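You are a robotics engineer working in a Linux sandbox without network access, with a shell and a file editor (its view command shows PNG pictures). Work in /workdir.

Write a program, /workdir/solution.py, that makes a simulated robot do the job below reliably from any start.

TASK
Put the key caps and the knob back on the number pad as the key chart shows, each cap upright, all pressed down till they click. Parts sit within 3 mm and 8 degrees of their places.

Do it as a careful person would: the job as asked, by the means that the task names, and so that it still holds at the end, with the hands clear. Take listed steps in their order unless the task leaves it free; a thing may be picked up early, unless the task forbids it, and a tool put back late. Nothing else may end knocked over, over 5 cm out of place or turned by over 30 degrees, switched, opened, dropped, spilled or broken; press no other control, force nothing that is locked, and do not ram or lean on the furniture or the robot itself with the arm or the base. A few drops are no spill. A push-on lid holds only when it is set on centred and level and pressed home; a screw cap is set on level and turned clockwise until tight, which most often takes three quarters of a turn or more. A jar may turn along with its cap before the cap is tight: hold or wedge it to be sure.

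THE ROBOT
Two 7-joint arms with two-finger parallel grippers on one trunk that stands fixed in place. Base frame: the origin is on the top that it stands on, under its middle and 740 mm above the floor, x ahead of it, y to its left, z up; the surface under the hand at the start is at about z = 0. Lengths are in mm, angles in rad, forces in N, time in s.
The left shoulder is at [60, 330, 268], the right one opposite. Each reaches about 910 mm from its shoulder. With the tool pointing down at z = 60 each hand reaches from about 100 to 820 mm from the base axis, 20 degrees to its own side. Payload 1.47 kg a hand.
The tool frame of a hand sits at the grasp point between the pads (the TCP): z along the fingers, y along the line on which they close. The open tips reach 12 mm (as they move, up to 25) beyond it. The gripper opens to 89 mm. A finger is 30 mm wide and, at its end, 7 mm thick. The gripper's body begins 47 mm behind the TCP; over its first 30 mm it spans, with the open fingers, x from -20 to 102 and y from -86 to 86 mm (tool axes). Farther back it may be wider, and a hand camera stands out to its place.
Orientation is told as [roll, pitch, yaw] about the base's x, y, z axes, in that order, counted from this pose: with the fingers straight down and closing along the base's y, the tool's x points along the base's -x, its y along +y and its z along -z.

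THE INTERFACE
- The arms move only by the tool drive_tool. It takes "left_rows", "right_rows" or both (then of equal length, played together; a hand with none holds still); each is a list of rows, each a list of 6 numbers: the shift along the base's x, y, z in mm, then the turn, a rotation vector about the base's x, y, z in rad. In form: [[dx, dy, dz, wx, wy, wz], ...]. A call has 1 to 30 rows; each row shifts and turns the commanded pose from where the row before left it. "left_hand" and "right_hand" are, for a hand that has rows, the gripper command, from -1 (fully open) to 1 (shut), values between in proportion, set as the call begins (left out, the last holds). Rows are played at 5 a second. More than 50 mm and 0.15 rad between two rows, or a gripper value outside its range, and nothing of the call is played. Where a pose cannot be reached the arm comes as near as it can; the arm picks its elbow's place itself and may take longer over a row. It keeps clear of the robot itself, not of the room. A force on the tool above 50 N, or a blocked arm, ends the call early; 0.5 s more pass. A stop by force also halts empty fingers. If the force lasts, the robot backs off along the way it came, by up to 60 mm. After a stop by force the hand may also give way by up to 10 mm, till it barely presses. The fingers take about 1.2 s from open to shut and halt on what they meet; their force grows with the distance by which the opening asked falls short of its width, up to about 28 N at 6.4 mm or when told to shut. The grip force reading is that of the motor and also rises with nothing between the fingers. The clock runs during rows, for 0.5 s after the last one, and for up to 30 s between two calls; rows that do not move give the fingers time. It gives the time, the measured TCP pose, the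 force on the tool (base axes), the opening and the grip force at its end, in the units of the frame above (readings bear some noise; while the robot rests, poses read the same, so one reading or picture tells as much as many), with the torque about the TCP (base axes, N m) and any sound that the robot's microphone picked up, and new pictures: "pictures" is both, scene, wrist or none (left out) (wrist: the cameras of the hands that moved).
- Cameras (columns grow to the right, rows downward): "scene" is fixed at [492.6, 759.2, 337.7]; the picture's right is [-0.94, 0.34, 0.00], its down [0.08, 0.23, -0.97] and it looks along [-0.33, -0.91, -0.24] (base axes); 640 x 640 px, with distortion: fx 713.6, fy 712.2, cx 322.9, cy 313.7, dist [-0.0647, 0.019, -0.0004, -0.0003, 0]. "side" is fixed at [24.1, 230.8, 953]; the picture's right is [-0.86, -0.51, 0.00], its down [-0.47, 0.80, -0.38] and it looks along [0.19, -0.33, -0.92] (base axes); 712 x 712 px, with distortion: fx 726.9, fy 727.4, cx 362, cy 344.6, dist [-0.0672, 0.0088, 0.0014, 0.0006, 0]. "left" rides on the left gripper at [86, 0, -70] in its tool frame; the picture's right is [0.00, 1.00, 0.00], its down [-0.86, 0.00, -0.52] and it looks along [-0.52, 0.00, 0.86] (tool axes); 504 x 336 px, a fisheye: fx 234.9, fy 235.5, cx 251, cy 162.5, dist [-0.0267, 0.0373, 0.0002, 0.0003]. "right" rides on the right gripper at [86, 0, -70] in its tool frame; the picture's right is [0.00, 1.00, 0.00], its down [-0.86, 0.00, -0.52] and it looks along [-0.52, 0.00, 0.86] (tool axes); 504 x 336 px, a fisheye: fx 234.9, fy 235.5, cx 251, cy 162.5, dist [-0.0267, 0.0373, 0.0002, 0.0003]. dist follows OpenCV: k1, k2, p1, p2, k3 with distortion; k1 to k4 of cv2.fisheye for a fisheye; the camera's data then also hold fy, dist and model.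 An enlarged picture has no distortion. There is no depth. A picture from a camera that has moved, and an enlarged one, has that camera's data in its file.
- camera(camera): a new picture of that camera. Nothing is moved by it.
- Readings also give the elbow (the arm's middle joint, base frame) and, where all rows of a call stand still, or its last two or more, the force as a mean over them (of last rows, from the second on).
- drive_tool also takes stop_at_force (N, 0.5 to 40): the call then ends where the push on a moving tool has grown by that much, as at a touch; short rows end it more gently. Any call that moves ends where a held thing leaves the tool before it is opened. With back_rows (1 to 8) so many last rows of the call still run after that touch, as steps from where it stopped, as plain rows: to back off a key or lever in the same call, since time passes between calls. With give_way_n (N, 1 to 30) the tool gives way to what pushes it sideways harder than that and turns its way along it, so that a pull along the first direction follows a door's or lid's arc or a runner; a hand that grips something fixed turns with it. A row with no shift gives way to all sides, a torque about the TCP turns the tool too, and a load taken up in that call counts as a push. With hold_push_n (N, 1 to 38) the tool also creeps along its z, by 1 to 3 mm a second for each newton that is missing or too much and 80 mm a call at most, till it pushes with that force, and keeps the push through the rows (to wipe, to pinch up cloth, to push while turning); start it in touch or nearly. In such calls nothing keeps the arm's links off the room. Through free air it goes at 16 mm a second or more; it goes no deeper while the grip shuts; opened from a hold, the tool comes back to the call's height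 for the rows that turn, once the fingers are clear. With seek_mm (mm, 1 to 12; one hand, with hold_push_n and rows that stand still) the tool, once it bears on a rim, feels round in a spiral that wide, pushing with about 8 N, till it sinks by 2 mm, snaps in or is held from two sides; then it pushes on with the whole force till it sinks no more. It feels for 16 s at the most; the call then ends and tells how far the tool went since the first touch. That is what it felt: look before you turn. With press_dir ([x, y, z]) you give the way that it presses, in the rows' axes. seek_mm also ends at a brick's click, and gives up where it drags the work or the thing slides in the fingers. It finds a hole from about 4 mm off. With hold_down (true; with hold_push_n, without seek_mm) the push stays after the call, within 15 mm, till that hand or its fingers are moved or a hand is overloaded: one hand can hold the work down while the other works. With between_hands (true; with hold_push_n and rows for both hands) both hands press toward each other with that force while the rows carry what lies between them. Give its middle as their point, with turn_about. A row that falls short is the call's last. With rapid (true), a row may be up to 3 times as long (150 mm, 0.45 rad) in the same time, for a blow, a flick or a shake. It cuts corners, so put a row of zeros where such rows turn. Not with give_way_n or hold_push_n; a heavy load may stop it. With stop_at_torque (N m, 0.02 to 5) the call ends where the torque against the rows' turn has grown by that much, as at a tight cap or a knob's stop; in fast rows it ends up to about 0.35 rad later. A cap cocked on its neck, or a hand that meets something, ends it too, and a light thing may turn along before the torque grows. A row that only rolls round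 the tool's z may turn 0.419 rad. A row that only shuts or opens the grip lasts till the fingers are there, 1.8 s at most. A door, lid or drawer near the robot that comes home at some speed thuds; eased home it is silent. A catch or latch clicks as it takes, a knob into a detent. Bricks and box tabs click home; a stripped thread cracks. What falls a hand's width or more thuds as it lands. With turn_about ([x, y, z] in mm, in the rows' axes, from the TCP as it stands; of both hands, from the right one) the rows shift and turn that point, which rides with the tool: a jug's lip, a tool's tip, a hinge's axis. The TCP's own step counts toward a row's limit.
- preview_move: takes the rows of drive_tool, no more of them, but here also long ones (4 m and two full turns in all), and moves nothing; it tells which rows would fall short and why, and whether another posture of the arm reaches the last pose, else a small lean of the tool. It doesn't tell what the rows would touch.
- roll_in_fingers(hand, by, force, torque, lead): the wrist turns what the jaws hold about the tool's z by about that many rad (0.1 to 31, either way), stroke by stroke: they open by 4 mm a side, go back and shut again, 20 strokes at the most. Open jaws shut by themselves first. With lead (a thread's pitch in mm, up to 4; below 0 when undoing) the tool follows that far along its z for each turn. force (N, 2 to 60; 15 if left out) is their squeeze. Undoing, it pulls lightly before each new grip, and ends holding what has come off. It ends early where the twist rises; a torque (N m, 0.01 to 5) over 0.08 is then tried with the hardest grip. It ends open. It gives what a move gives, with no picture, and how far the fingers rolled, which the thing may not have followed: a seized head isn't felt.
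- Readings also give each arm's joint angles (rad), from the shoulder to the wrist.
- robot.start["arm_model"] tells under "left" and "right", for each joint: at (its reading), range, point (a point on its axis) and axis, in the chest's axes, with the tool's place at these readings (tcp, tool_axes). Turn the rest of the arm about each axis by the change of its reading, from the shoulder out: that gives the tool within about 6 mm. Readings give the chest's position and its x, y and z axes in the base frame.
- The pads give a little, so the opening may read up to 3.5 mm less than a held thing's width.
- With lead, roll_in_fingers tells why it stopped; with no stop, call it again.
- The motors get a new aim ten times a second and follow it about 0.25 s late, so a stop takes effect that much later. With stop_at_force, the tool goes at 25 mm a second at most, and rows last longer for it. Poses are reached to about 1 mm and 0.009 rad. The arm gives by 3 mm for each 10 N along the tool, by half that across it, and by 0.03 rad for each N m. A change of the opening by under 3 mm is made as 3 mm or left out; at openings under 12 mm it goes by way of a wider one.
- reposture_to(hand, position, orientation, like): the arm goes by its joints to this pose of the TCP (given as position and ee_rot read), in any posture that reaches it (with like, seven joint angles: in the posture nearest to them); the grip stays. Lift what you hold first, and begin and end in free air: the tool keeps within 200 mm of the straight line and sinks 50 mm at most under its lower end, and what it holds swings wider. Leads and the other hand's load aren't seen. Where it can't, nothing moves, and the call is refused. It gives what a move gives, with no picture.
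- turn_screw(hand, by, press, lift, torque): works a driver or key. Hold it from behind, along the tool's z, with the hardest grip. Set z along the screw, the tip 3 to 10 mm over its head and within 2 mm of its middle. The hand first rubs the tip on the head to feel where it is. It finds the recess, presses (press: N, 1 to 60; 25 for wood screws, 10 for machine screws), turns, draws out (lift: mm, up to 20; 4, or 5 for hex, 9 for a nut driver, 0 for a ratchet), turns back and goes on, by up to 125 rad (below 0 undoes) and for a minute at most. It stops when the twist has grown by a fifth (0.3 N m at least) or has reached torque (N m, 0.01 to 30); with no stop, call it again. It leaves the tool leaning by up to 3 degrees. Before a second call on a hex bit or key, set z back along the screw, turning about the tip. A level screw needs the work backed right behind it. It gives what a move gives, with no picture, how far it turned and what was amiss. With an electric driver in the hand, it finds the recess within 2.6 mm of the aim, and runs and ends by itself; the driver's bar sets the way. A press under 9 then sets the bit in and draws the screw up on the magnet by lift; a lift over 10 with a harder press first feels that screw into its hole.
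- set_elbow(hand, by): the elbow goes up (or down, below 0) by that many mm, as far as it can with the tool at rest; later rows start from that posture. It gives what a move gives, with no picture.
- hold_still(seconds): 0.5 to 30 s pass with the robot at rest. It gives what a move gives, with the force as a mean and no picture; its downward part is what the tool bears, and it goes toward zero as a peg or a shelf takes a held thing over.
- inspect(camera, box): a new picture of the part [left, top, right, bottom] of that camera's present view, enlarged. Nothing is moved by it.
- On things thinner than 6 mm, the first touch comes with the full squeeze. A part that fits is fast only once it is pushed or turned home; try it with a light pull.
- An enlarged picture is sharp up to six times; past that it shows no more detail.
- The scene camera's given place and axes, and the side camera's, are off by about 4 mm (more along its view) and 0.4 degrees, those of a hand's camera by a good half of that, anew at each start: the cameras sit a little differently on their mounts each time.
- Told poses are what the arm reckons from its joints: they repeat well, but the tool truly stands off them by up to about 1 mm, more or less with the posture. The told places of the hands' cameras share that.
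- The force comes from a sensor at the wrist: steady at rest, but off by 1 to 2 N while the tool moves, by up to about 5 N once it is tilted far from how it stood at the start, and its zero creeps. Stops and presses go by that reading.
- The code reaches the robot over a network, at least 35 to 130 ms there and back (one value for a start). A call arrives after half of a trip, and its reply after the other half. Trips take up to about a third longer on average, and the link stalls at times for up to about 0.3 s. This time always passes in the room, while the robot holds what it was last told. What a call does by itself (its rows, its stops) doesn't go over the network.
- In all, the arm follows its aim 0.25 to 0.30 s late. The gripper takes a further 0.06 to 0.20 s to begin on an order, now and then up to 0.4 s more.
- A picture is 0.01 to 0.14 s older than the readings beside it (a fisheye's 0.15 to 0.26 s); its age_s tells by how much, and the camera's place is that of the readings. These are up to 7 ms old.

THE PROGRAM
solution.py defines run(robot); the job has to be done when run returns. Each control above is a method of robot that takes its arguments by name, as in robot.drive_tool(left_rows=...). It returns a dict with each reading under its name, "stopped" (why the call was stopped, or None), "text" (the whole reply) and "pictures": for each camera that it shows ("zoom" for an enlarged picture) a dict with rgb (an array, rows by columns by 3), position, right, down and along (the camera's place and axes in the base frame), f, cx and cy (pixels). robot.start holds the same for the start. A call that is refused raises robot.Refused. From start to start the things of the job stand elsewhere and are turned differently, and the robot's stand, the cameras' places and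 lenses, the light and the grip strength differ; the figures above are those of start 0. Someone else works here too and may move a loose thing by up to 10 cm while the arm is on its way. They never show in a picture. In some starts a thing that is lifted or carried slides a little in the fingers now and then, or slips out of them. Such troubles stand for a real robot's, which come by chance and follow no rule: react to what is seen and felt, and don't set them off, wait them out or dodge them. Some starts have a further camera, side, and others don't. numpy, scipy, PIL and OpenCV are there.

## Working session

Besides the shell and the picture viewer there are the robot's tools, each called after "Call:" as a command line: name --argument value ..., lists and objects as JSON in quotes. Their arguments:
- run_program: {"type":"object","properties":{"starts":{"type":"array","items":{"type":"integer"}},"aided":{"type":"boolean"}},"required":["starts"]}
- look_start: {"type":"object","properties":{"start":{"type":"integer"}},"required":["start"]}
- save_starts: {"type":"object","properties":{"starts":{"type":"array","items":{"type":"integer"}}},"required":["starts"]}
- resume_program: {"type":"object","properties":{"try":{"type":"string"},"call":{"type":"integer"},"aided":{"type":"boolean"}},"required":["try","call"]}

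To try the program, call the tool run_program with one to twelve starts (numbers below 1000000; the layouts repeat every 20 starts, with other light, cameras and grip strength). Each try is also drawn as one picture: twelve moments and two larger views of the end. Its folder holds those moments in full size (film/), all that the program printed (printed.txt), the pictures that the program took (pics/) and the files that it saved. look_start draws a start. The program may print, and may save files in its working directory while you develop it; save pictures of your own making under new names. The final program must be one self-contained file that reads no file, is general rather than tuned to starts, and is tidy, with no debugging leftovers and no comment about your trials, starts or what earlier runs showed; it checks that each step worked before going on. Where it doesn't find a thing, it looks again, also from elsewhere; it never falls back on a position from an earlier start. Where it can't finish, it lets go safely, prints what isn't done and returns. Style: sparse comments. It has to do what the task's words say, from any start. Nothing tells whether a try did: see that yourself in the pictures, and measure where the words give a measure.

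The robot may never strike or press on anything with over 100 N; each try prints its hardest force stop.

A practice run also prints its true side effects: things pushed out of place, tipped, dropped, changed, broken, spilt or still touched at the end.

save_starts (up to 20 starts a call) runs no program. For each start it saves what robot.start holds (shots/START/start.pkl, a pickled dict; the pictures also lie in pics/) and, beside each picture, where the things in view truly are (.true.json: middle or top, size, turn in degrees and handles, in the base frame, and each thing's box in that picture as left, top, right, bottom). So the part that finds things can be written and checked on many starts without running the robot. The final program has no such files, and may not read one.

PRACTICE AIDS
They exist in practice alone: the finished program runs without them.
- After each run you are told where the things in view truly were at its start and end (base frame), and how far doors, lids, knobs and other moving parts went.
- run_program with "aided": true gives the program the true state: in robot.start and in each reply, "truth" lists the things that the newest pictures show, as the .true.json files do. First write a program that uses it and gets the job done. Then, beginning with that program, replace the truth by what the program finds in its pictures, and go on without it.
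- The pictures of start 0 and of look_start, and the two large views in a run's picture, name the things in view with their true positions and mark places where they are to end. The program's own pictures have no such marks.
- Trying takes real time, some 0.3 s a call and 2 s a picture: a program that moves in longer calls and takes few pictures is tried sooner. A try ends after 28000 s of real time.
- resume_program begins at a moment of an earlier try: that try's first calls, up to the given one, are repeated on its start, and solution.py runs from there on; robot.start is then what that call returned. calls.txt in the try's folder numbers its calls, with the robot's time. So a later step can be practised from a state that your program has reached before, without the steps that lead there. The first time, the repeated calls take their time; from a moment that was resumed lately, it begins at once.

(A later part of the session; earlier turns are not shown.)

View /workdir/tmp/side0.png

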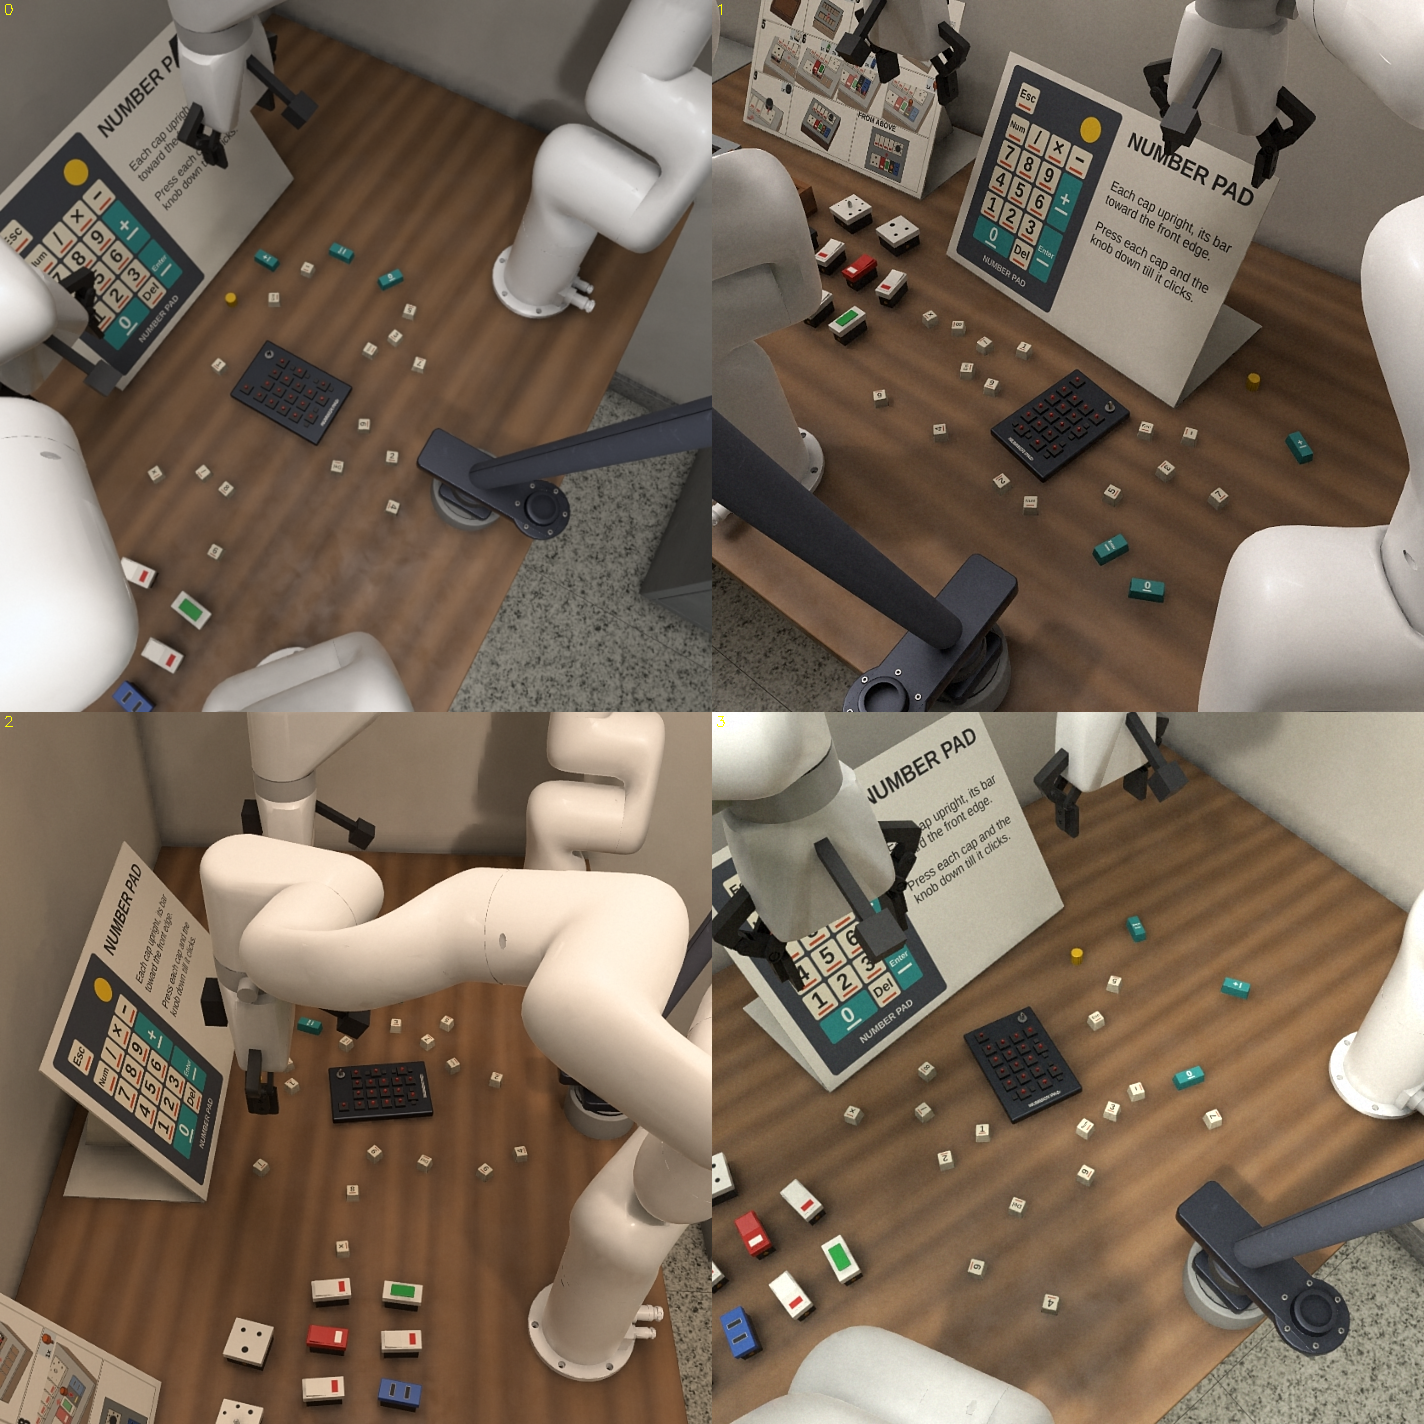

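View /workdir/tmp/side4.png

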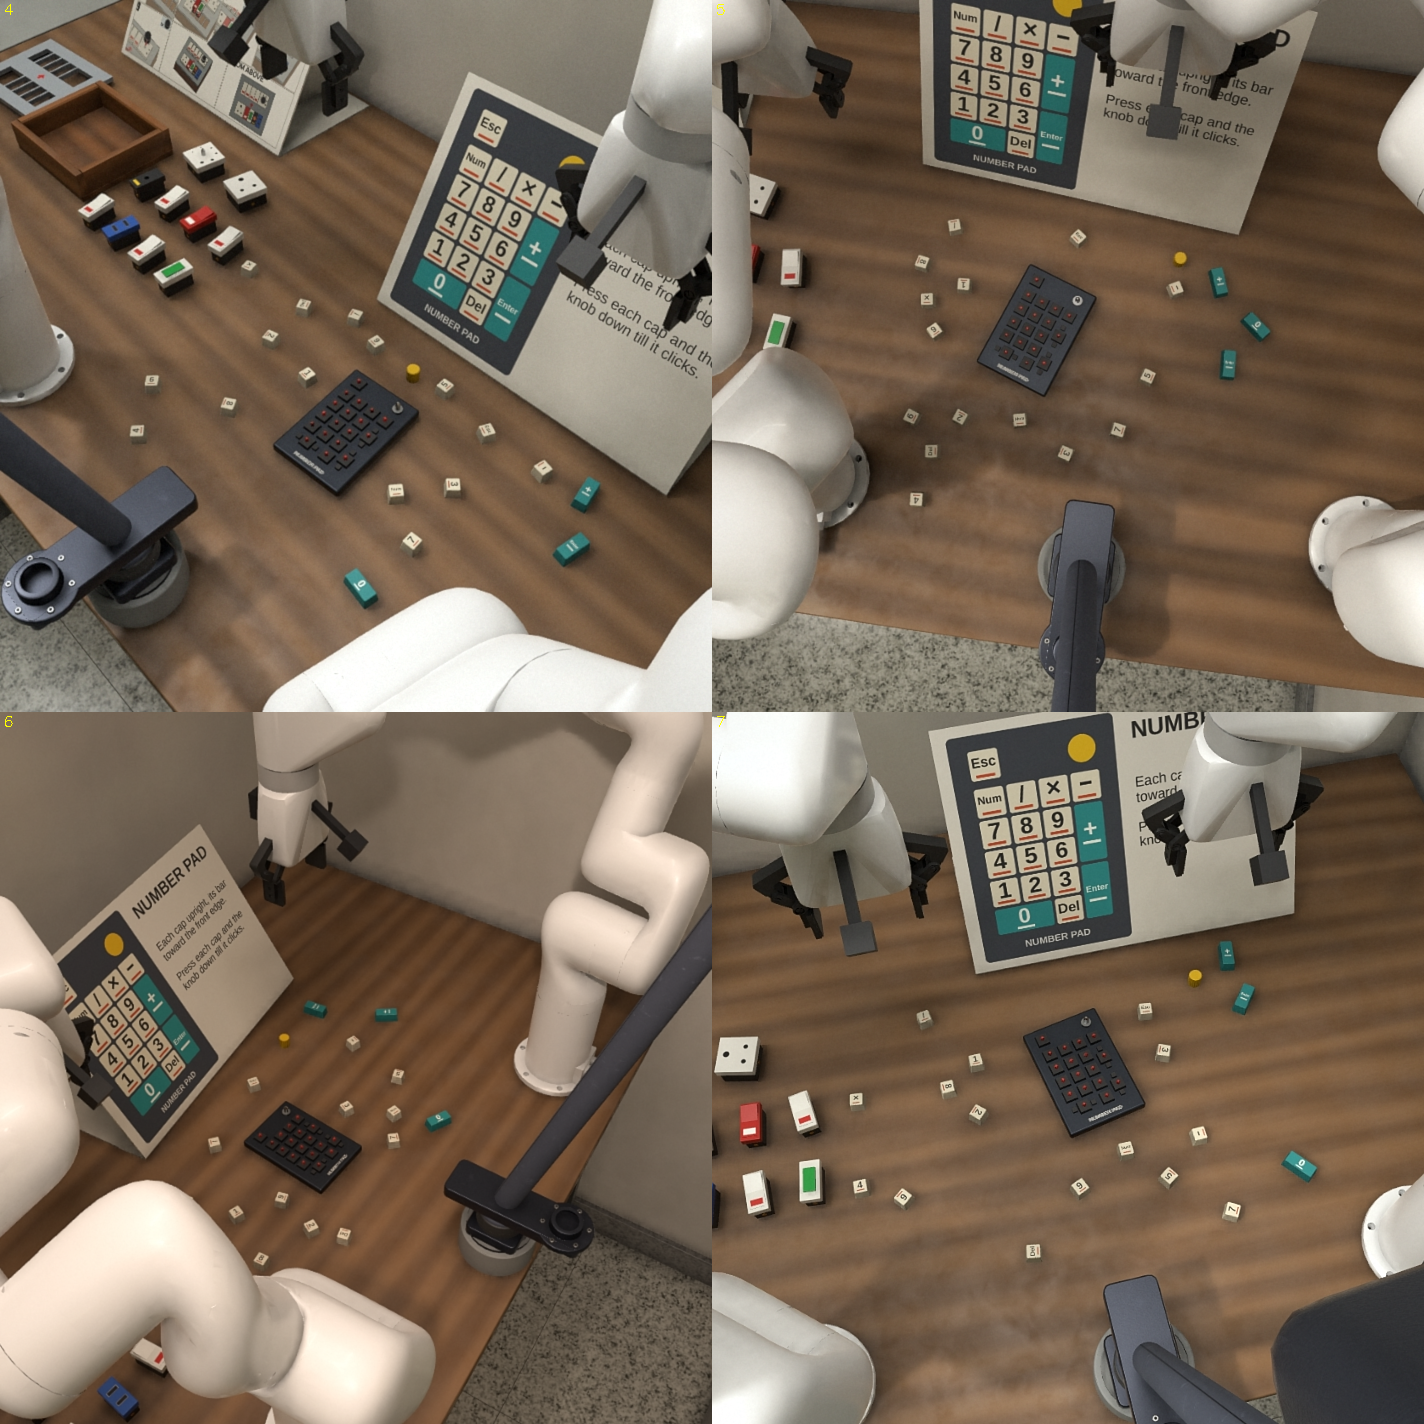

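View /workdir/tmp/side8.png

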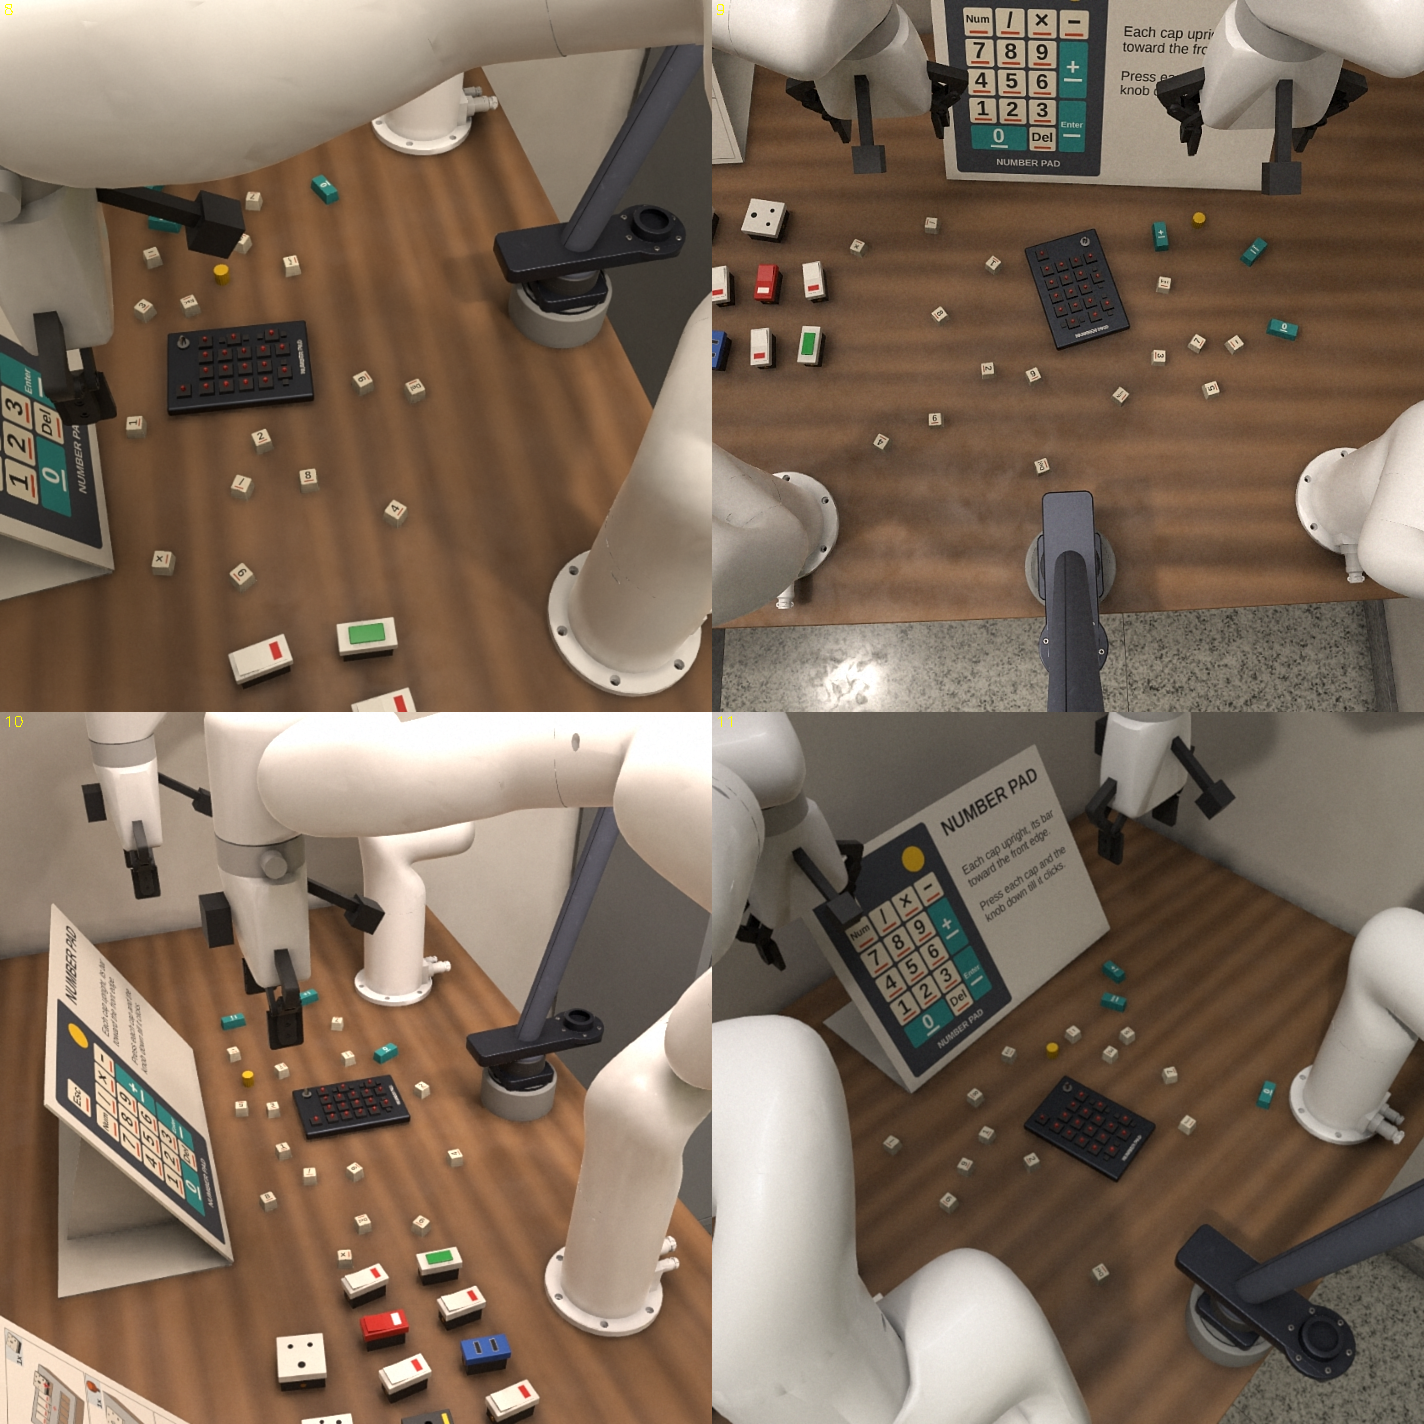

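View /workdir/tmp/side12.png

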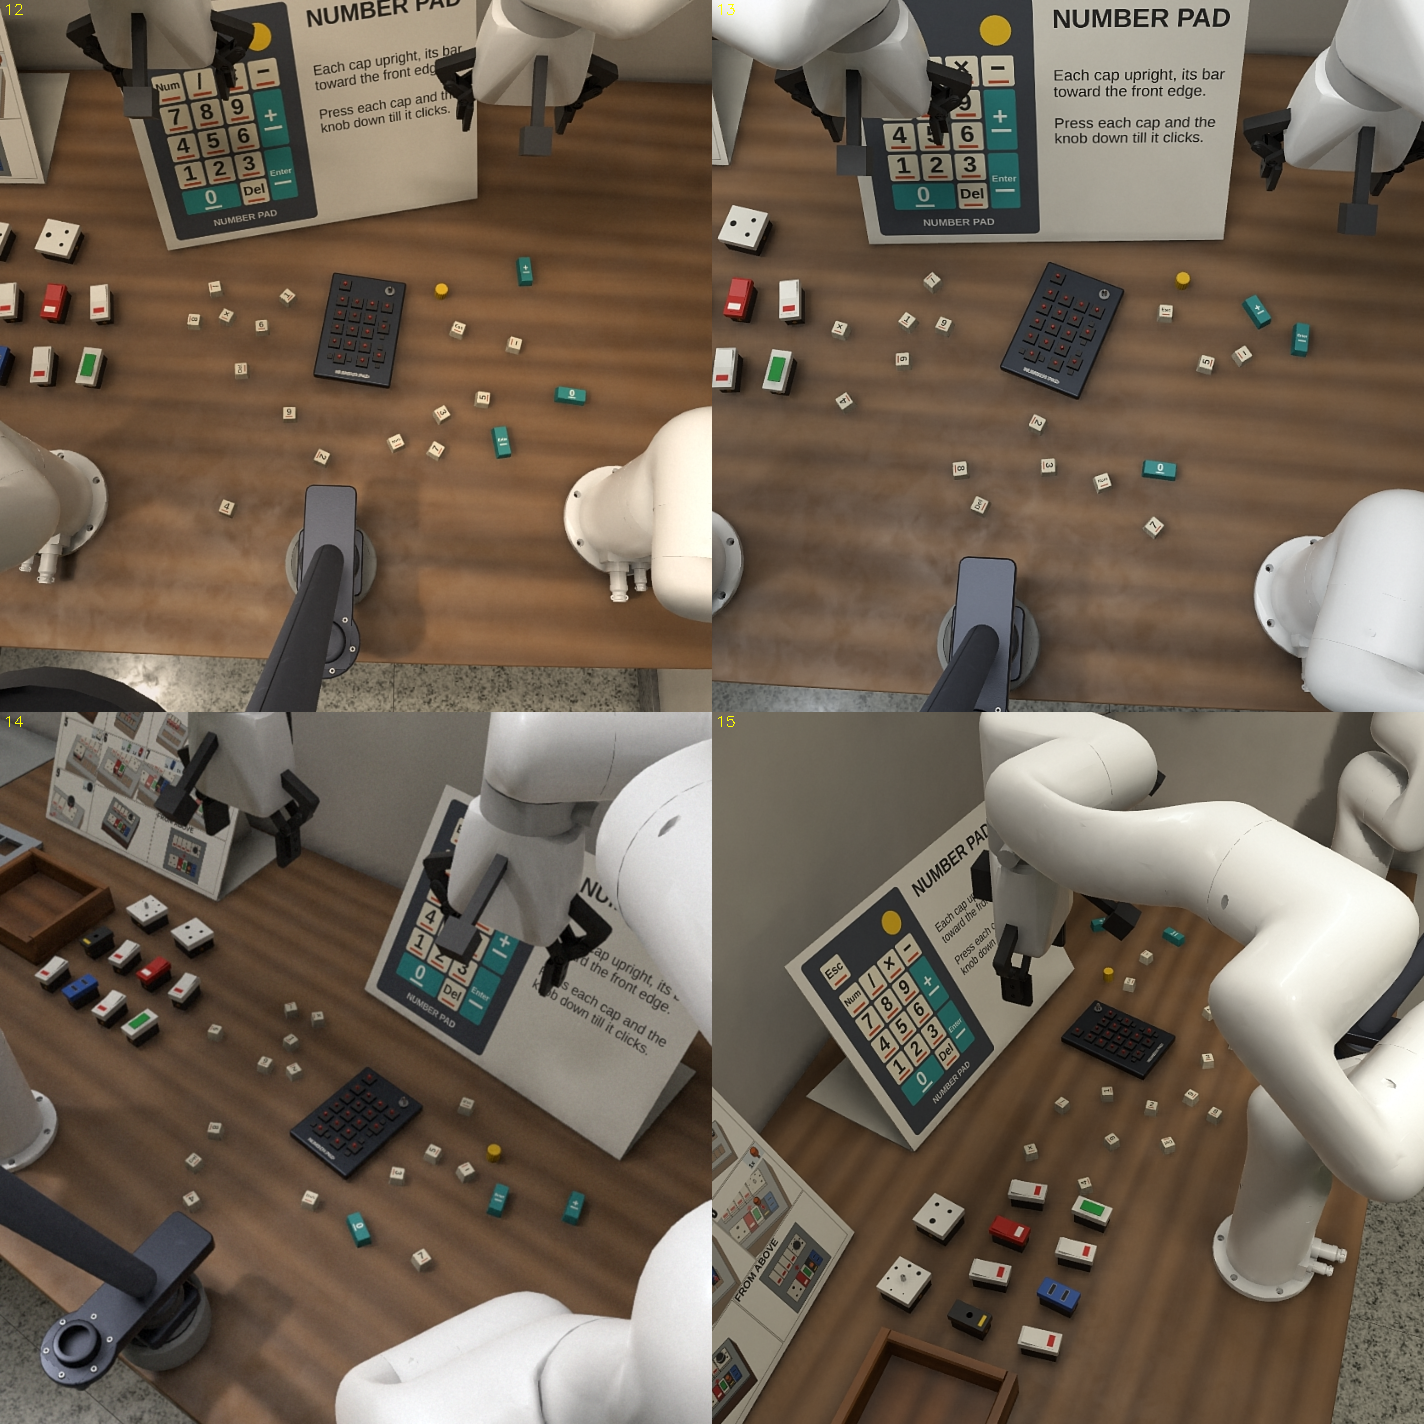

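View /workdir/tmp/side16.png

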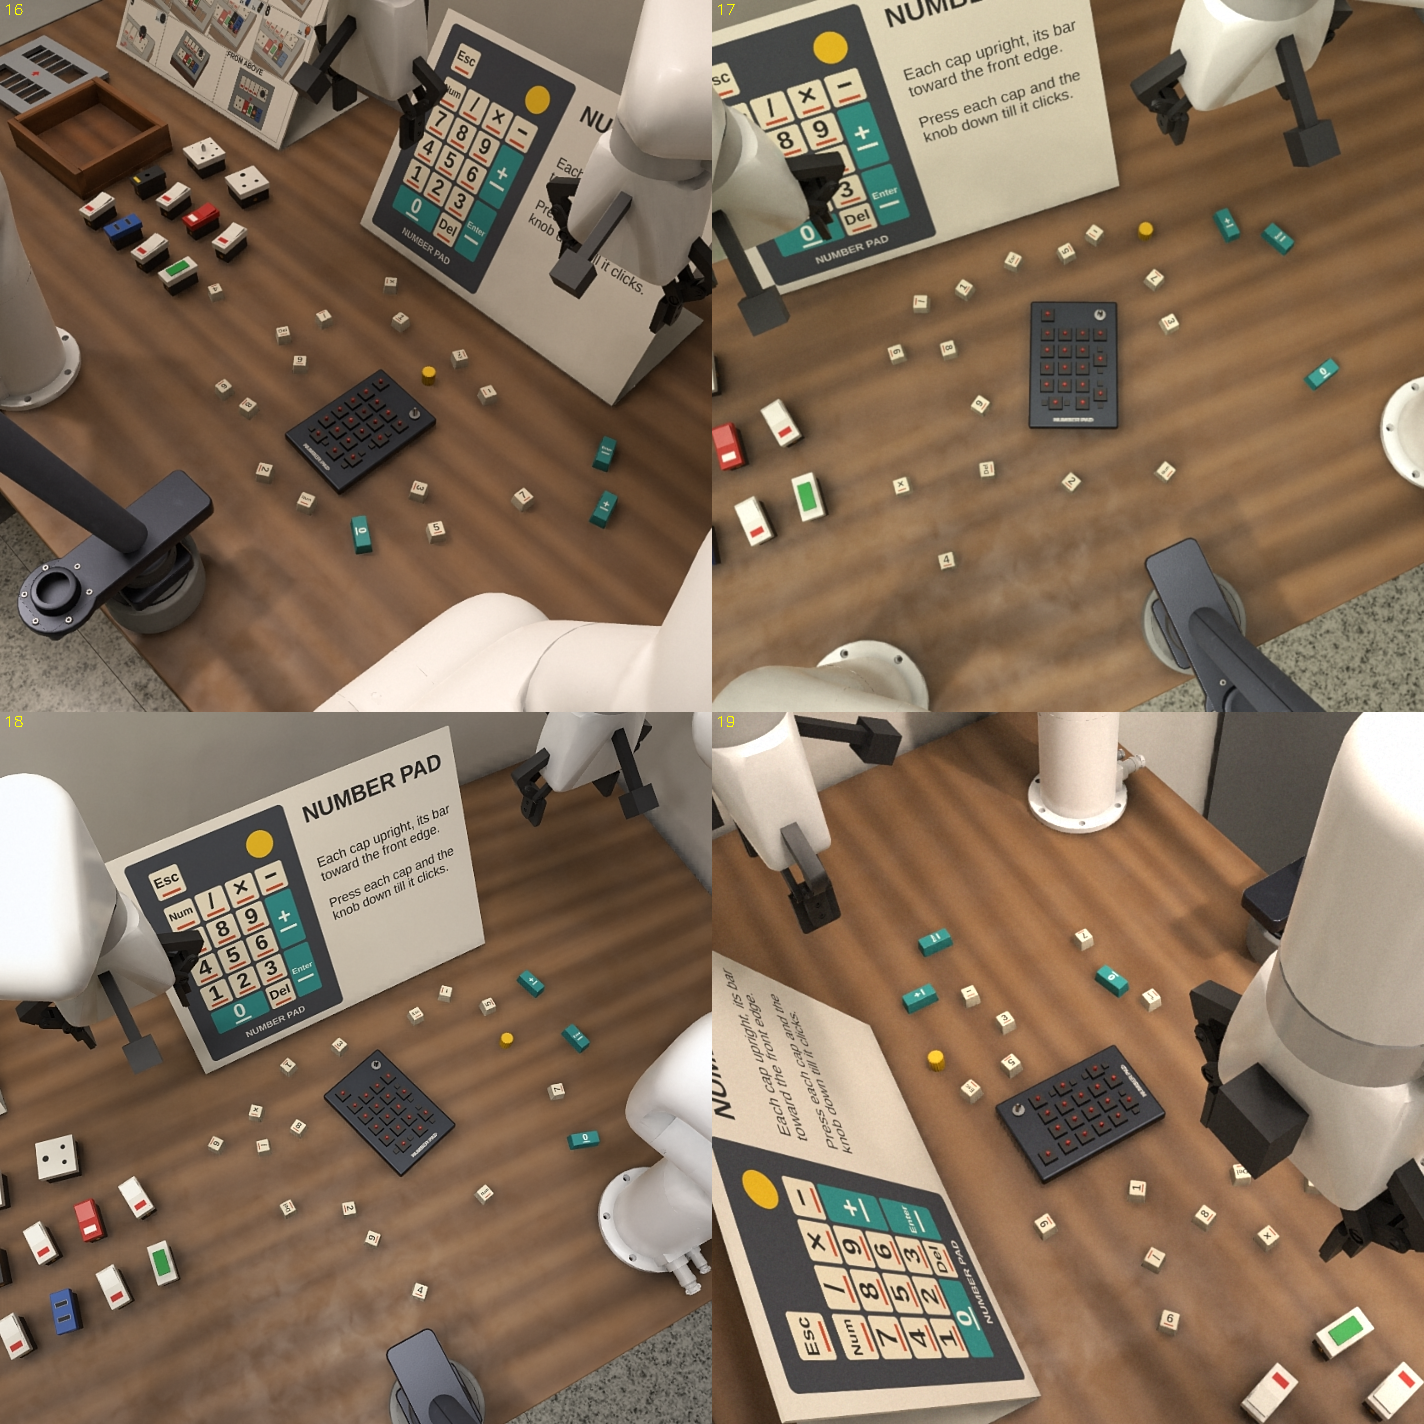

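```bash
cd /workdir; python3 -c "
import json,pickle,numpy as np
for s in range(20):
    th={}
    for c in ['side','scene','left','right']:
        for t in json.load(open(f'shots/{s}/pics/000_{c}.true.json'))['things']:
            th[(t['name'],tuple(t['centre']))]=t
    P=np.array([t['centre'][:2] for t in th.values() if 'pad' not in t['name']])
    pad=[t for t in th.values() if 'pad' in t['name']][0]
    D=np.linalg.norm(P[:,None]-P[None],axis=2)+np.eye(len(P))*999
    a=np.radians(pad['yaw']);R=np.array([[np.cos(a),-np.sin(a)],[np.sin(a),np.cos(a)]])
    L=(P-pad['centre'][:2])@R
    dp=np.hypot(np.maximum(abs(L[:,0])-48,0),np.maximum(abs(L[:,1])-71,0))
    print(s,'min sep %.0f'%D.min(),'to pad %.0f'%dp.min(),'x',P[:,0].min(),P[:,0].max(),'y',P[:,1].min(),P[:,1].max(),'r min %.0f'%np.linalg.norm(P,axis=1).min(), P[np.linalg.norm(P,axis=1).argmin()])
"
```

```text
0 min sep 38 to pad 37 x 76.0 426.0 y -188.0 233.0 r min 103 [76. 69.]
1 min sep 43 to pad 28 x 190.0 487.0 y -166.0 332.0 r min 197 [190.  51.]
2 min sep 43 to pad 42 x 118.0 491.0 y -239.0 239.0 r min 144 [118.  83.]
3 min sep 54 to pad 35 x 102.0 443.0 y -288.0 204.0 r min 191 [102. 161.]
4 min sep 42 to pad 38 x 101.0 397.0 y -253.0 260.0 r min 176 [101. 144.]
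5 min sep 38 to pad 38 x 49.0 399.0 y -127.0 247.0 r min 165 [163. -24.]
6 min sep 49 to pad 39 x 191.0 457.0 y -285.0 228.0 r min 210 [198. -71.]
7 min sep 47 to pad 40 x 140.0 461.0 y -234.0 255.0 r min 198 [ 140. -140.]
8 min sep 51 to pad 32 x 220.0 442.0 y -279.0 225.0 r min 226 [220.  51.]
9 min sep 46 to pad 42 x 154.0 437.0 y -214.0 256.0 r min 211 [199. -69.]
10 min sep 50 to pad 34 x 120.0 373.0 y -332.0 202.0 r min 131 [120. -52.]
11 min sep 38 to pad 35 x 186.0 443.0 y -310.0 193.0 r min 251 [ 186. -168.]
12 min sep 42 to pad 45 x 61.0 376.0 y -235.0 187.0 r min 125 [124.  17.]
13 min sep 42 to pad 42 x 126.0 410.0 y -277.0 198.0 r min 183 [177.  47.]
14 min sep 40 to pad 47 x 122.0 433.0 y -287.0 227.0 r min 142 [122.  72.]
15 min sep 39 to pad 51 x 168.0 442.0 y -200.0 310.0 r min 172 [172.  -4.]
16 min sep 40 to pad 33 x 160.0 456.0 y -270.0 259.0 r min 161 [160.  16.]
17 min sep 39 to pad 50 x 146.0 430.0 y -232.0 215.0 r min 152 [146. -43.]
18 min sep 45 to pad 49 x 114.0 437.0 y -371.0 96.0 r min 122 [114. -44.]
19 min sep 50 to pad 31 x 153.0 420.0 y -171.0 257.0 r min 167 [153.  67.]
```

Call:
look_start --start 13

```text
clock: 0.0
left_position: [449.0, 112.5, 247.7]
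left_ee_rot: [0.0, 0.0, 0.002]
left_force: [0.0, 0.0, 0.0]
left_torque: [0.0, 0.0, 0.0]
left_finger_gap: 88.7
left_finger_force: 0.0
left_joint angles: [0.466, -0.091, 0.044, 2.086, 0.003, 1.147, -2.632]
left_elbow: [82.1, 317.2, 565.0]
right_position: [413.6, -294.0, 249.2]
right_ee_rot: [0.0, 0.0, 0.0]
right_force: [0.0, 0.0, 0.0]
right_torque: [0.0, 0.0, 0.0]
right_finger_gap: 88.7
right_finger_force: 0.1
right_joint angles: [1.227, -0.723, -0.901, 2.339, -0.56, 1.342, -2.532]
right_elbow: [42.0, -503.1, 508.9]
chest position: [-0.1, 0.0, 268.3]
chest axes: [[1.0, 0.0004, 0.0], [-0.0004, 1.0, 0.0], [0.0, 0.0, 1.0]]
pictures: runs/002_start13/pics/000_scene.png, runs/002_start13/pics/000_right.png, runs/002_start13/pics/000_left.png, runs/002_start13/pics/000_side.png
```

```bash
cd /workdir; cat > base_explore.py <<'E'
import numpy as np, cv2, pickle
from scipy.spatial.transform import Rotation as Rot
R0=np.diag([-1.,1,-1])
def Rof(rpy): return Rot.from_euler('xyz',rpy).as_matrix()@R0
class X:
    def __init__(s,robot):
        s.r=robot; s.last=robot.start; s.log=[]
    def pose(s,h): return np.array(s.last[h+'_position'],float),Rof(s.last[h+'_ee_rot'])
    def show(s,h,tag=''):
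        l=s.last
        print(tag,'t',l['clock'],'p',l[h+'_position'],'rot',l[h+'_ee_rot'],'F',l[h+'_force'],'T',l[h+'_torque'],'gap',l[h+'_finger_gap'],l[h+'_finger_force'],'stopped',l['stopped'])
    def rows(s,h,p,rpy,step=40,rstep=0.14):
        p0,Ra=s.pose(h); Rb=Rof(rpy)
        d=np.array(p,float)-p0; w=Rot.from_matrix(Rb@Ra.T).as_rotvec()
        n=int(max(1,np.ceil(np.linalg.norm(d)/step),np.ceil(np.linalg.norm(w)/rstep)))
        return [list(map(float,np.r_[d,w]/n))]*n
    def drive(s,h,rows,grip=None,**kw):
        a={h+'_rows':rows}
        if grip is not None: a[h+'_hand']=grip
        s.last=s.r.drive_tool(**a,**kw); return s.last
    def go(s,h,p,rpy,grip=None,step=40,pad=1,**kw):
        rows=s.rows(h,p,rpy,step)+[[0]*6]*pad
        while rows:
            s.drive(h,rows[:30],grip,**kw); rows=rows[30:]
        return s.last
    def grip(s,h,g,n=6): return s.drive(h,[[0]*6]*n,g)
    def snap(s,c,tag,box=None):
        r=s.r.camera(camera=c) if box is None else s.r.inspect(camera=c,box=[int(b) for b in box])
        p=r['pictures'][c if box is None else 'zoom']
        s.log.append((tag,c,box,p,{k:v for k,v in s.last.items() if k not in('pictures',)},r.get('truth')))
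        return p
    def save(s): pickle.dump(s.log,open('log.pkl','wb'))
def project(p,X):
    X=np.atleast_2d(X)-p['position']
    c=np.stack([X@p['right'],X@p['down'],X@p['along']],1)
    x=c[:,:2]/c[:,2:]; r=np.linalg.norm(x,axis=1)+1e-12
    m=p.get('model'); k=p.get('dist')
    if m=='fisheye':
        t=np.arctan2(np.linalg.norm(c[:,:2],axis=1),c[:,2]); x=c[:,:2]/(np.linalg.norm(c[:,:2],axis=1)[:,None]+1e-12)*(t*(1+k[0]*t**2+k[1]*t**4+k[2]*t**6+k[3]*t**8))[:,None]
    elif m=='radial':
        r2=r*r; a=1+k[0]*r2+k[1]*r2**2+k[4]*r2**3
        x=np.stack([x[:,0]*a+2*k[2]*x[:,0]*x[:,1]+k[3]*(r2+2*x[:,0]**2),x[:,1]*a+k[2]*(r2+2*x[:,1]**2)+2*k[3]*x[:,0]*x[:,1]],1)
    return x*[p['f'],p.get('fy',p['f'])]+[p['cx'],p['cy']]
def boxat(p,X,half):
    u=project(p,X)[0]; return [u[0]-half,u[1]-half,u[0]+half,u[1]+half]
E
cat base_explore.py > solution.py; cat >> solution.py <<'E'
def run(robot):
    x=X(robot)
    print(robot.start.keys()); print(robot.start['truth'])
    h='right'
    x.go('left',[350,300,300],[0,0,0]); x.show('left')
    x.go(h,[330,0,260],[0,0,0]); x.show(h); print(x.last['text'])
    x.snap(h,'high')
    x.go(h,[330,0,90],[0,0,0]); x.show(h)
    p=x.snap(h,'pad')
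    z=x.snap(h,'padzoom',boxat(p,[274,2,20],110)); print({k:(v if k!='rgb' else v.shape) for k,v in z.items()})
    z=x.snap(h,'shaft',boxat(p,[322,-27,25],30)); print({k:(v if k!='rgb' else v.shape) for k,v in z.items()})
    z=x.snap(h,'wide',[100,50,400,150]); print({k:(v if k!='rgb' else v.shape) for k,v in z.items()})
    x.go(h,[360,0,110],[0,0.54,0],grip=0); x.show(h)
    p=x.snap(h,'padtop')
    z=x.snap(h,'padtopzoom',boxat(p,[274,2,20],120))
    x.go(h,[300,-130,120],[0,0,0]); x.show(h)
    x.go(h,[250,-130,60],[0,0,0]); x.show(h)
    p=x.snap(h,'caps')
    z=x.snap(h,'capzoom',boxat(p,[212,-107,7],40))
    s=x.snap('scene','scene')
    x.snap('scene','scenepad',boxat(s,[274,2,15],80))
    x.go(h,[290,-130,50],[0,0,0]); x.show(h)
    for g in [0,0.4,0.6,1]:
        x.grip(h,g); x.show(h,'grip %s'%g)
        x.snap('scene','fing',boxat(s,[290,-130,60],60))
        x.snap(h,'fingw',[171,160,331,320])
        x.go(h,[290,-130,30],[0,0,0])
        x.drive(h,[[0,0,-1,0,0,0]]*30,stop_at_force=3); x.show(h,'touch'); print(x.last['text'][-300:])
        x.grip(h,None,3); x.show(h,'rest')
        x.go(h,[290,-130,50],[0,0,0]); x.show(h)
    x.save()
E
```

```text
(no output)
```

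Call:
run_program --starts '[0]' --aided true

```text
start 0: the program crashed; ended at 6 s after 6 calls; force stops 0; side effects: none; picture: runs/003_start0/film.png
truly, at the start (base frame, mm): number pad middle [274.0, 2.0, 15.0], turned -90.0 degrees; volume knob middle [426.0, -72.0, 9.0], turned 124.0 degrees; key cap middle [373.0, -105.0, 7.0], turned -57.0 degrees; key cap middle [212.0, -107.0, 7.0], turned -91.0 degrees; key cap middle [313.0, 157.0, 7.0], turned 164.0 degrees; key cap middle [367.0, 191.0, 7.0], turned -114.0 degrees; key cap middle [358.0, -172.0, 7.0], turned -174.0 degrees; key cap middle [142.0, -123.0, 7.0], turned 11.0 degrees; key cap middle [275.0, 159.0, 7.0], turned 172.0 degrees; key cap middle [164.0, -8.0, 7.0], turned -62.0 degrees; long key cap middle [419.0, -154.0, 7.0], turned -93.0 degrees; key cap middle [76.0, 69.0, 7.0], turned 100.0 degrees; key cap middle [194.0, -188.0, 7.0], turned 11.0 degrees; key cap middle [241.0, 233.0, 7.0], turned -177.0 degrees; key cap middle [382.0, 22.0, 7.0], turned 172.0 degrees; key cap middle [109.0, 12.0, 7.0], turned -156.0 degrees
truly, at the end (base frame, mm): number pad middle [274.0, 2.0, 15.0], turned -90.0 degrees; volume knob middle [426.0, -72.0, 9.0], turned 124.0 degrees; key cap middle [373.0, -105.0, 7.0], turned -57.0 degrees; key cap middle [212.0, -107.0, 7.0], turned -91.0 degrees; key cap middle [313.0, 157.0, 7.0], turned 164.0 degrees; key cap middle [367.0, 191.0, 7.0], turned -114.0 degrees; key cap middle [358.0, -172.0, 7.0], turned -174.0 degrees; key cap middle [142.0, -123.0, 7.0], turned 11.0 degrees; key cap middle [275.0, 159.0, 7.0], turned 172.0 degrees; key cap middle [164.0, -8.0, 7.0], turned -62.0 degrees; long key cap middle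 [419.0, -154.0, 7.0], turned -93.0 degrees; key cap middle [76.0, 69.0, 7.0], turned 100.0 degrees; key cap middle [194.0, -188.0, 7.0], turned 11.0 degrees; key cap middle [241.0, 233.0, 7.0], turned -177.0 degrees; key cap middle [382.0, 22.0, 7.0], turned 172.0 degrees; key cap middle [109.0, 12.0, 7.0], turned -156.0 degrees
14.0]}, {'name': 'key cap', 'centre': [194.0, -188.0, 7.0], 'size': [18.0, 18.0, 14.0], 'yaw': 11.0, 'tilt': 0, 'foot_top_z': [0.0, 14.0]}, {'name': 'key cap', 'centre': [241.0, 233.0, 7.0], 'size': [18.0, 18.0, 14.0], 'yaw': -177.0, 'tilt': 0, 'foot_top_z': [0.0, 14.0]}, {'name': 'key cap', 'centre': [382.0, 22.0, 7.0], 'size': [18.0, 18.0, 14.0], 'yaw': 172.0, 'tilt': 0, 'foot_top_z': [0.0, 14.0]}, {'name': 'key cap', 'centre': [109.0, 12.0, 7.0], 'size': [18.0, 18.0, 14.0], 'yaw': -156.0, 'tilt': 0, 'foot_top_z': [0.0, 14.0]}]
 t 1.8 p [349.6, 300.4, 299.8] rot [0.0, 0.0, 0.0] F [-0.1, -0.1, 0.0] T [0.03, -0.02, 0.0] gap 88.7 0.1 stopped None
 t 3.6 p [329.0, 0.4, 260.4] rot [-0.002, -0.002, 0.0] F [0.0, -0.5, 0.1] T [0.08, 0.0, 0.0] gap 88.7 0.0 stopped None
clock: 3.6
left_position: [349.8, 300.0, 299.8]
left_ee_rot: [0.0, 0.0, 0.0]
left_force: [-0.1, -0.1, 0.1]
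left_torque: [0.04, -0.03, 0.0]
left_finger_gap: 88.7
left_finger_force: 0.1
left_joint angles: [0.546, -0.695, -0.323, 2.398, -0.208, 1.415, -2.813]
left_elbow: [-59.0, 421.8, 525.0]
right_position: [329.0, 0.4, 260.4]
right_ee_rot: [-0.002, -0.002, 0.0]
right_force: [0.0, -0.5, 0.1]
right_torque: [0.08, 0.0, 0.0]
right_finger_gap: 88.7
right_finger_force: 0.0
right_joint angles: [1.587, -0.209, -0.648, 2.122, -0.138, 1.19, -2.142]
right_elbow: [92.0, -349.0, 563.0]
right joints allow a turn about the tool's z of: [5.236, -1.571]
chest position: [-0.2, -0.1, 268.1]
chest axes: [[1.0, 0.0, 0.0], [0.0, 1.0, 0.0], [0.0, 0.0, 1.0]]
 t 5.5 p [330.8, -0.6, 89.6] rot [0.0, 0.0, 0.0] F [-0.1, -0.5, 0.3] T [0.06, -0.01, 0.0] gap 88.7 0.0 stopped None
Traceback (most recent call last):
  File "solution.py", line 55, in run
    z=x.snap(h,'padzoom',boxat(p,[274,2,20],110)); print({k:(v if k!='rgb' else v.shape) for k,v in z.items()})
  File "solution.py", line 28, in snap
    r=s.r.camera(camera=c) if box is None else s.r.inspect(camera=c,box=[int(b) for b in box])
                                               ~~~~~~~~~~~^^^^^^^^^^^^^^^^^^^^^^^^^^^^^^^^^^^^
Refused: -27 is not a number from 0 to 336
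```

```bash
cd /workdir; python3 - <<'E'
for f in ['base_explore.py','solution.py']:
    s=open(f).read()
    s=s.replace("""    u=project(p,X)[0]; return [u[0]-half,u[1]-half,u[0]+half,u[1]+half]""","""    u=project(p,X)[0]; H,W=p['rgb'].shape[:2]; u=np.clip(np.round(u),half,[W-half,H-half]); return [u[0]-half,u[1]-half,u[0]+half,u[1]+half]""")
    s=s.replace("    print(robot.start.keys()); print(robot.start['truth'])\n","")
    open(f,'w').write(s)
E
```

```text
(no output)
```

Call:
run_program --starts '[0]' --aided true

```text
start 0: the program ran to its end; ended at 43 s after 46 calls; force stops 0; side effects: none; picture: runs/004_start0/film.png
truly, at the start (base frame, mm): number pad middle [274.0, 2.0, 15.0], turned -90.0 degrees; volume knob middle [426.0, -72.0, 9.0], turned 124.0 degrees; key cap middle [373.0, -105.0, 7.0], turned -57.0 degrees; key cap middle [212.0, -107.0, 7.0], turned -91.0 degrees; key cap middle [313.0, 157.0, 7.0], turned 164.0 degrees; key cap middle [367.0, 191.0, 7.0], turned -114.0 degrees; key cap middle [358.0, -172.0, 7.0], turned -174.0 degrees; key cap middle [142.0, -123.0, 7.0], turned 11.0 degrees; key cap middle [275.0, 159.0, 7.0], turned 172.0 degrees; key cap middle [164.0, -8.0, 7.0], turned -62.0 degrees; long key cap middle [419.0, -154.0, 7.0], turned -93.0 degrees; key cap middle [76.0, 69.0, 7.0], turned 100.0 degrees; key cap middle [194.0, -188.0, 7.0], turned 11.0 degrees; key cap middle [241.0, 233.0, 7.0], turned -177.0 degrees; key cap middle [382.0, 22.0, 7.0], turned 172.0 degrees; key cap middle [109.0, 12.0, 7.0], turned -156.0 degrees
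truly, at the end (base frame, mm): number pad middle [274.0, 2.0, 15.0], turned -90.0 degrees; volume knob middle [426.0, -72.0, 9.0], turned 124.0 degrees; key cap middle [373.0, -105.0, 7.0], turned -57.0 degrees; key cap middle [212.0, -107.0, 7.0], turned -91.0 degrees; key cap middle [313.0, 157.0, 7.0], turned 164.0 degrees; key cap middle [367.0, 191.0, 7.0], turned -114.0 degrees; key cap middle [358.0, -172.0, 7.0], turned -174.0 degrees; key cap middle [142.0, -123.0, 7.0], turned 11.0 degrees; key cap middle [275.0, 159.0, 7.0], turned 172.0 degrees; key cap middle [164.0, -8.0, 7.0], turned -62.0 degrees; long key cap middle [419.0, -154.0, 7.0], turned -93.0 degrees; key cap middle [76.0, 69.0, 7.0], turned 100.0 degrees; key cap middle [194.0, -188.0, 7.0], turned 11.0 degrees; key cap middle [241.0, 233.0, 7.0], turned -177.0 degrees; key cap middle [382.0, 22.0, 7.0], turned 172.0 degrees; key cap middle [109.0, 12.0, 7.0], turned -156.0 degrees
ng as the tool got
about the tool's z of: [5.411, -1.396]
chest position: [-0.2, -0.1, 268.1]
chest axes: [[1.0, 0.0, 0.0], [0.0, 1.0, 0.0], [0.0, 0.0, 1.0]]
stopped in row 8 (right hand): the force on the tool changed by as much as was asked; the commanded pose now lies on the row's line, as far along as the tool got
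rest t 26.5 p [290.4, -130.1, 24.7] rot [-0.005, 0.001, 0.0] F [-0.1, -0.1, 0.2] T [0.03, -0.01, 0.01] gap 26.8 0.0 stopped None
 t 27.5 p [289.7, -130.0, 49.9] rot [0.003, -0.002, 0.0] F [0.1, -0.2, -0.3] T [0.03, 0.01, 0.0] gap 26.8 0.0 stopped None
grip 0.6 t 29.5 p [289.7, -129.9, 49.8] rot [0.003, 0.0, 0.0] F [-0.2, -0.2, -0.3] T [0.02, -0.03, 0.01] gap 17.6 0.1 stopped None
touch t 32.9 p [290.0, -129.4, 25.0] rot [0.002, 0.0, 0.0] F [0.1, -0.1, 0.7] T [0.02, 0.01, 0.0] gap 17.6 0.0 stopped stopped in row 8 (right hand): the force on the tool changed by as much as was asked; the commanded pose now lies on the row's line, as far along as the tool got
about the tool's z of: [5.411, -1.396]
chest position: [-0.2, -0.1, 268.1]
chest axes: [[1.0, 0.0, 0.0], [0.0, 1.0, 0.0], [0.0, 0.0, 1.0]]
stopped in row 8 (right hand): the force on the tool changed by as much as was asked; the commanded pose now lies on the row's line, as far along as the tool got
rest t 34.1 p [289.9, -129.5, 25.0] rot [0.003, 0.0, 0.0] F [-0.1, -0.1, 0.5] T [0.02, 0.0, 0.0] gap 17.6 0.0 stopped None
 t 35.1 p [289.7, -130.5, 49.7] rot [-0.005, 0.002, 0.002] F [0.1, -0.3, 0.2] T [0.03, 0.02, 0.0] gap 17.6 0.0 stopped None
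grip 1 t 37.3 p [289.8, -130.5, 49.6] rot [-0.005, 0.002, 0.002] F [0.0, -0.3, 0.3] T [0.04, 0.01, 0.0] gap 0.0 22.5 stopped None
touch t 40.7 p [290.3, -130.0, 24.3] rot [0.003, -0.002, 0.002] F [0.0, 0.2, 0.5] T [0.01, 0.0, 0.0] gap 0.0 22.3 stopped stopped in row 8 (right hand): the force on the tool changed by as much as was asked; the commanded pose now lies on the row's line, as far along as the tool got
about the tool's z of: [5.411, -1.396]
chest position: [-0.2, -0.1, 268.1]
chest axes: [[1.0, 0.0, 0.0], [0.0, 1.0, 0.0], [0.0, 0.0, 1.0]]
stopped in row 8 (right hand): the force on the tool changed by as much as was asked; the commanded pose now lies on the row's line, as far along as the tool got
rest t 41.9 p [290.3, -130.1, 24.3] rot [0.003, -0.002, 0.002] F [-0.1, -0.3, 0.0] T [0.04, 0.0, 0.0] gap 0.0 23.2 stopped None
 t 42.9 p [290.4, -130.1, 49.5] rot [-0.002, 0.0, -0.007] F [-0.2, -0.2, 0.0] T [0.03, -0.04, 0.0] gap 0.0 22.5 stopped None
```

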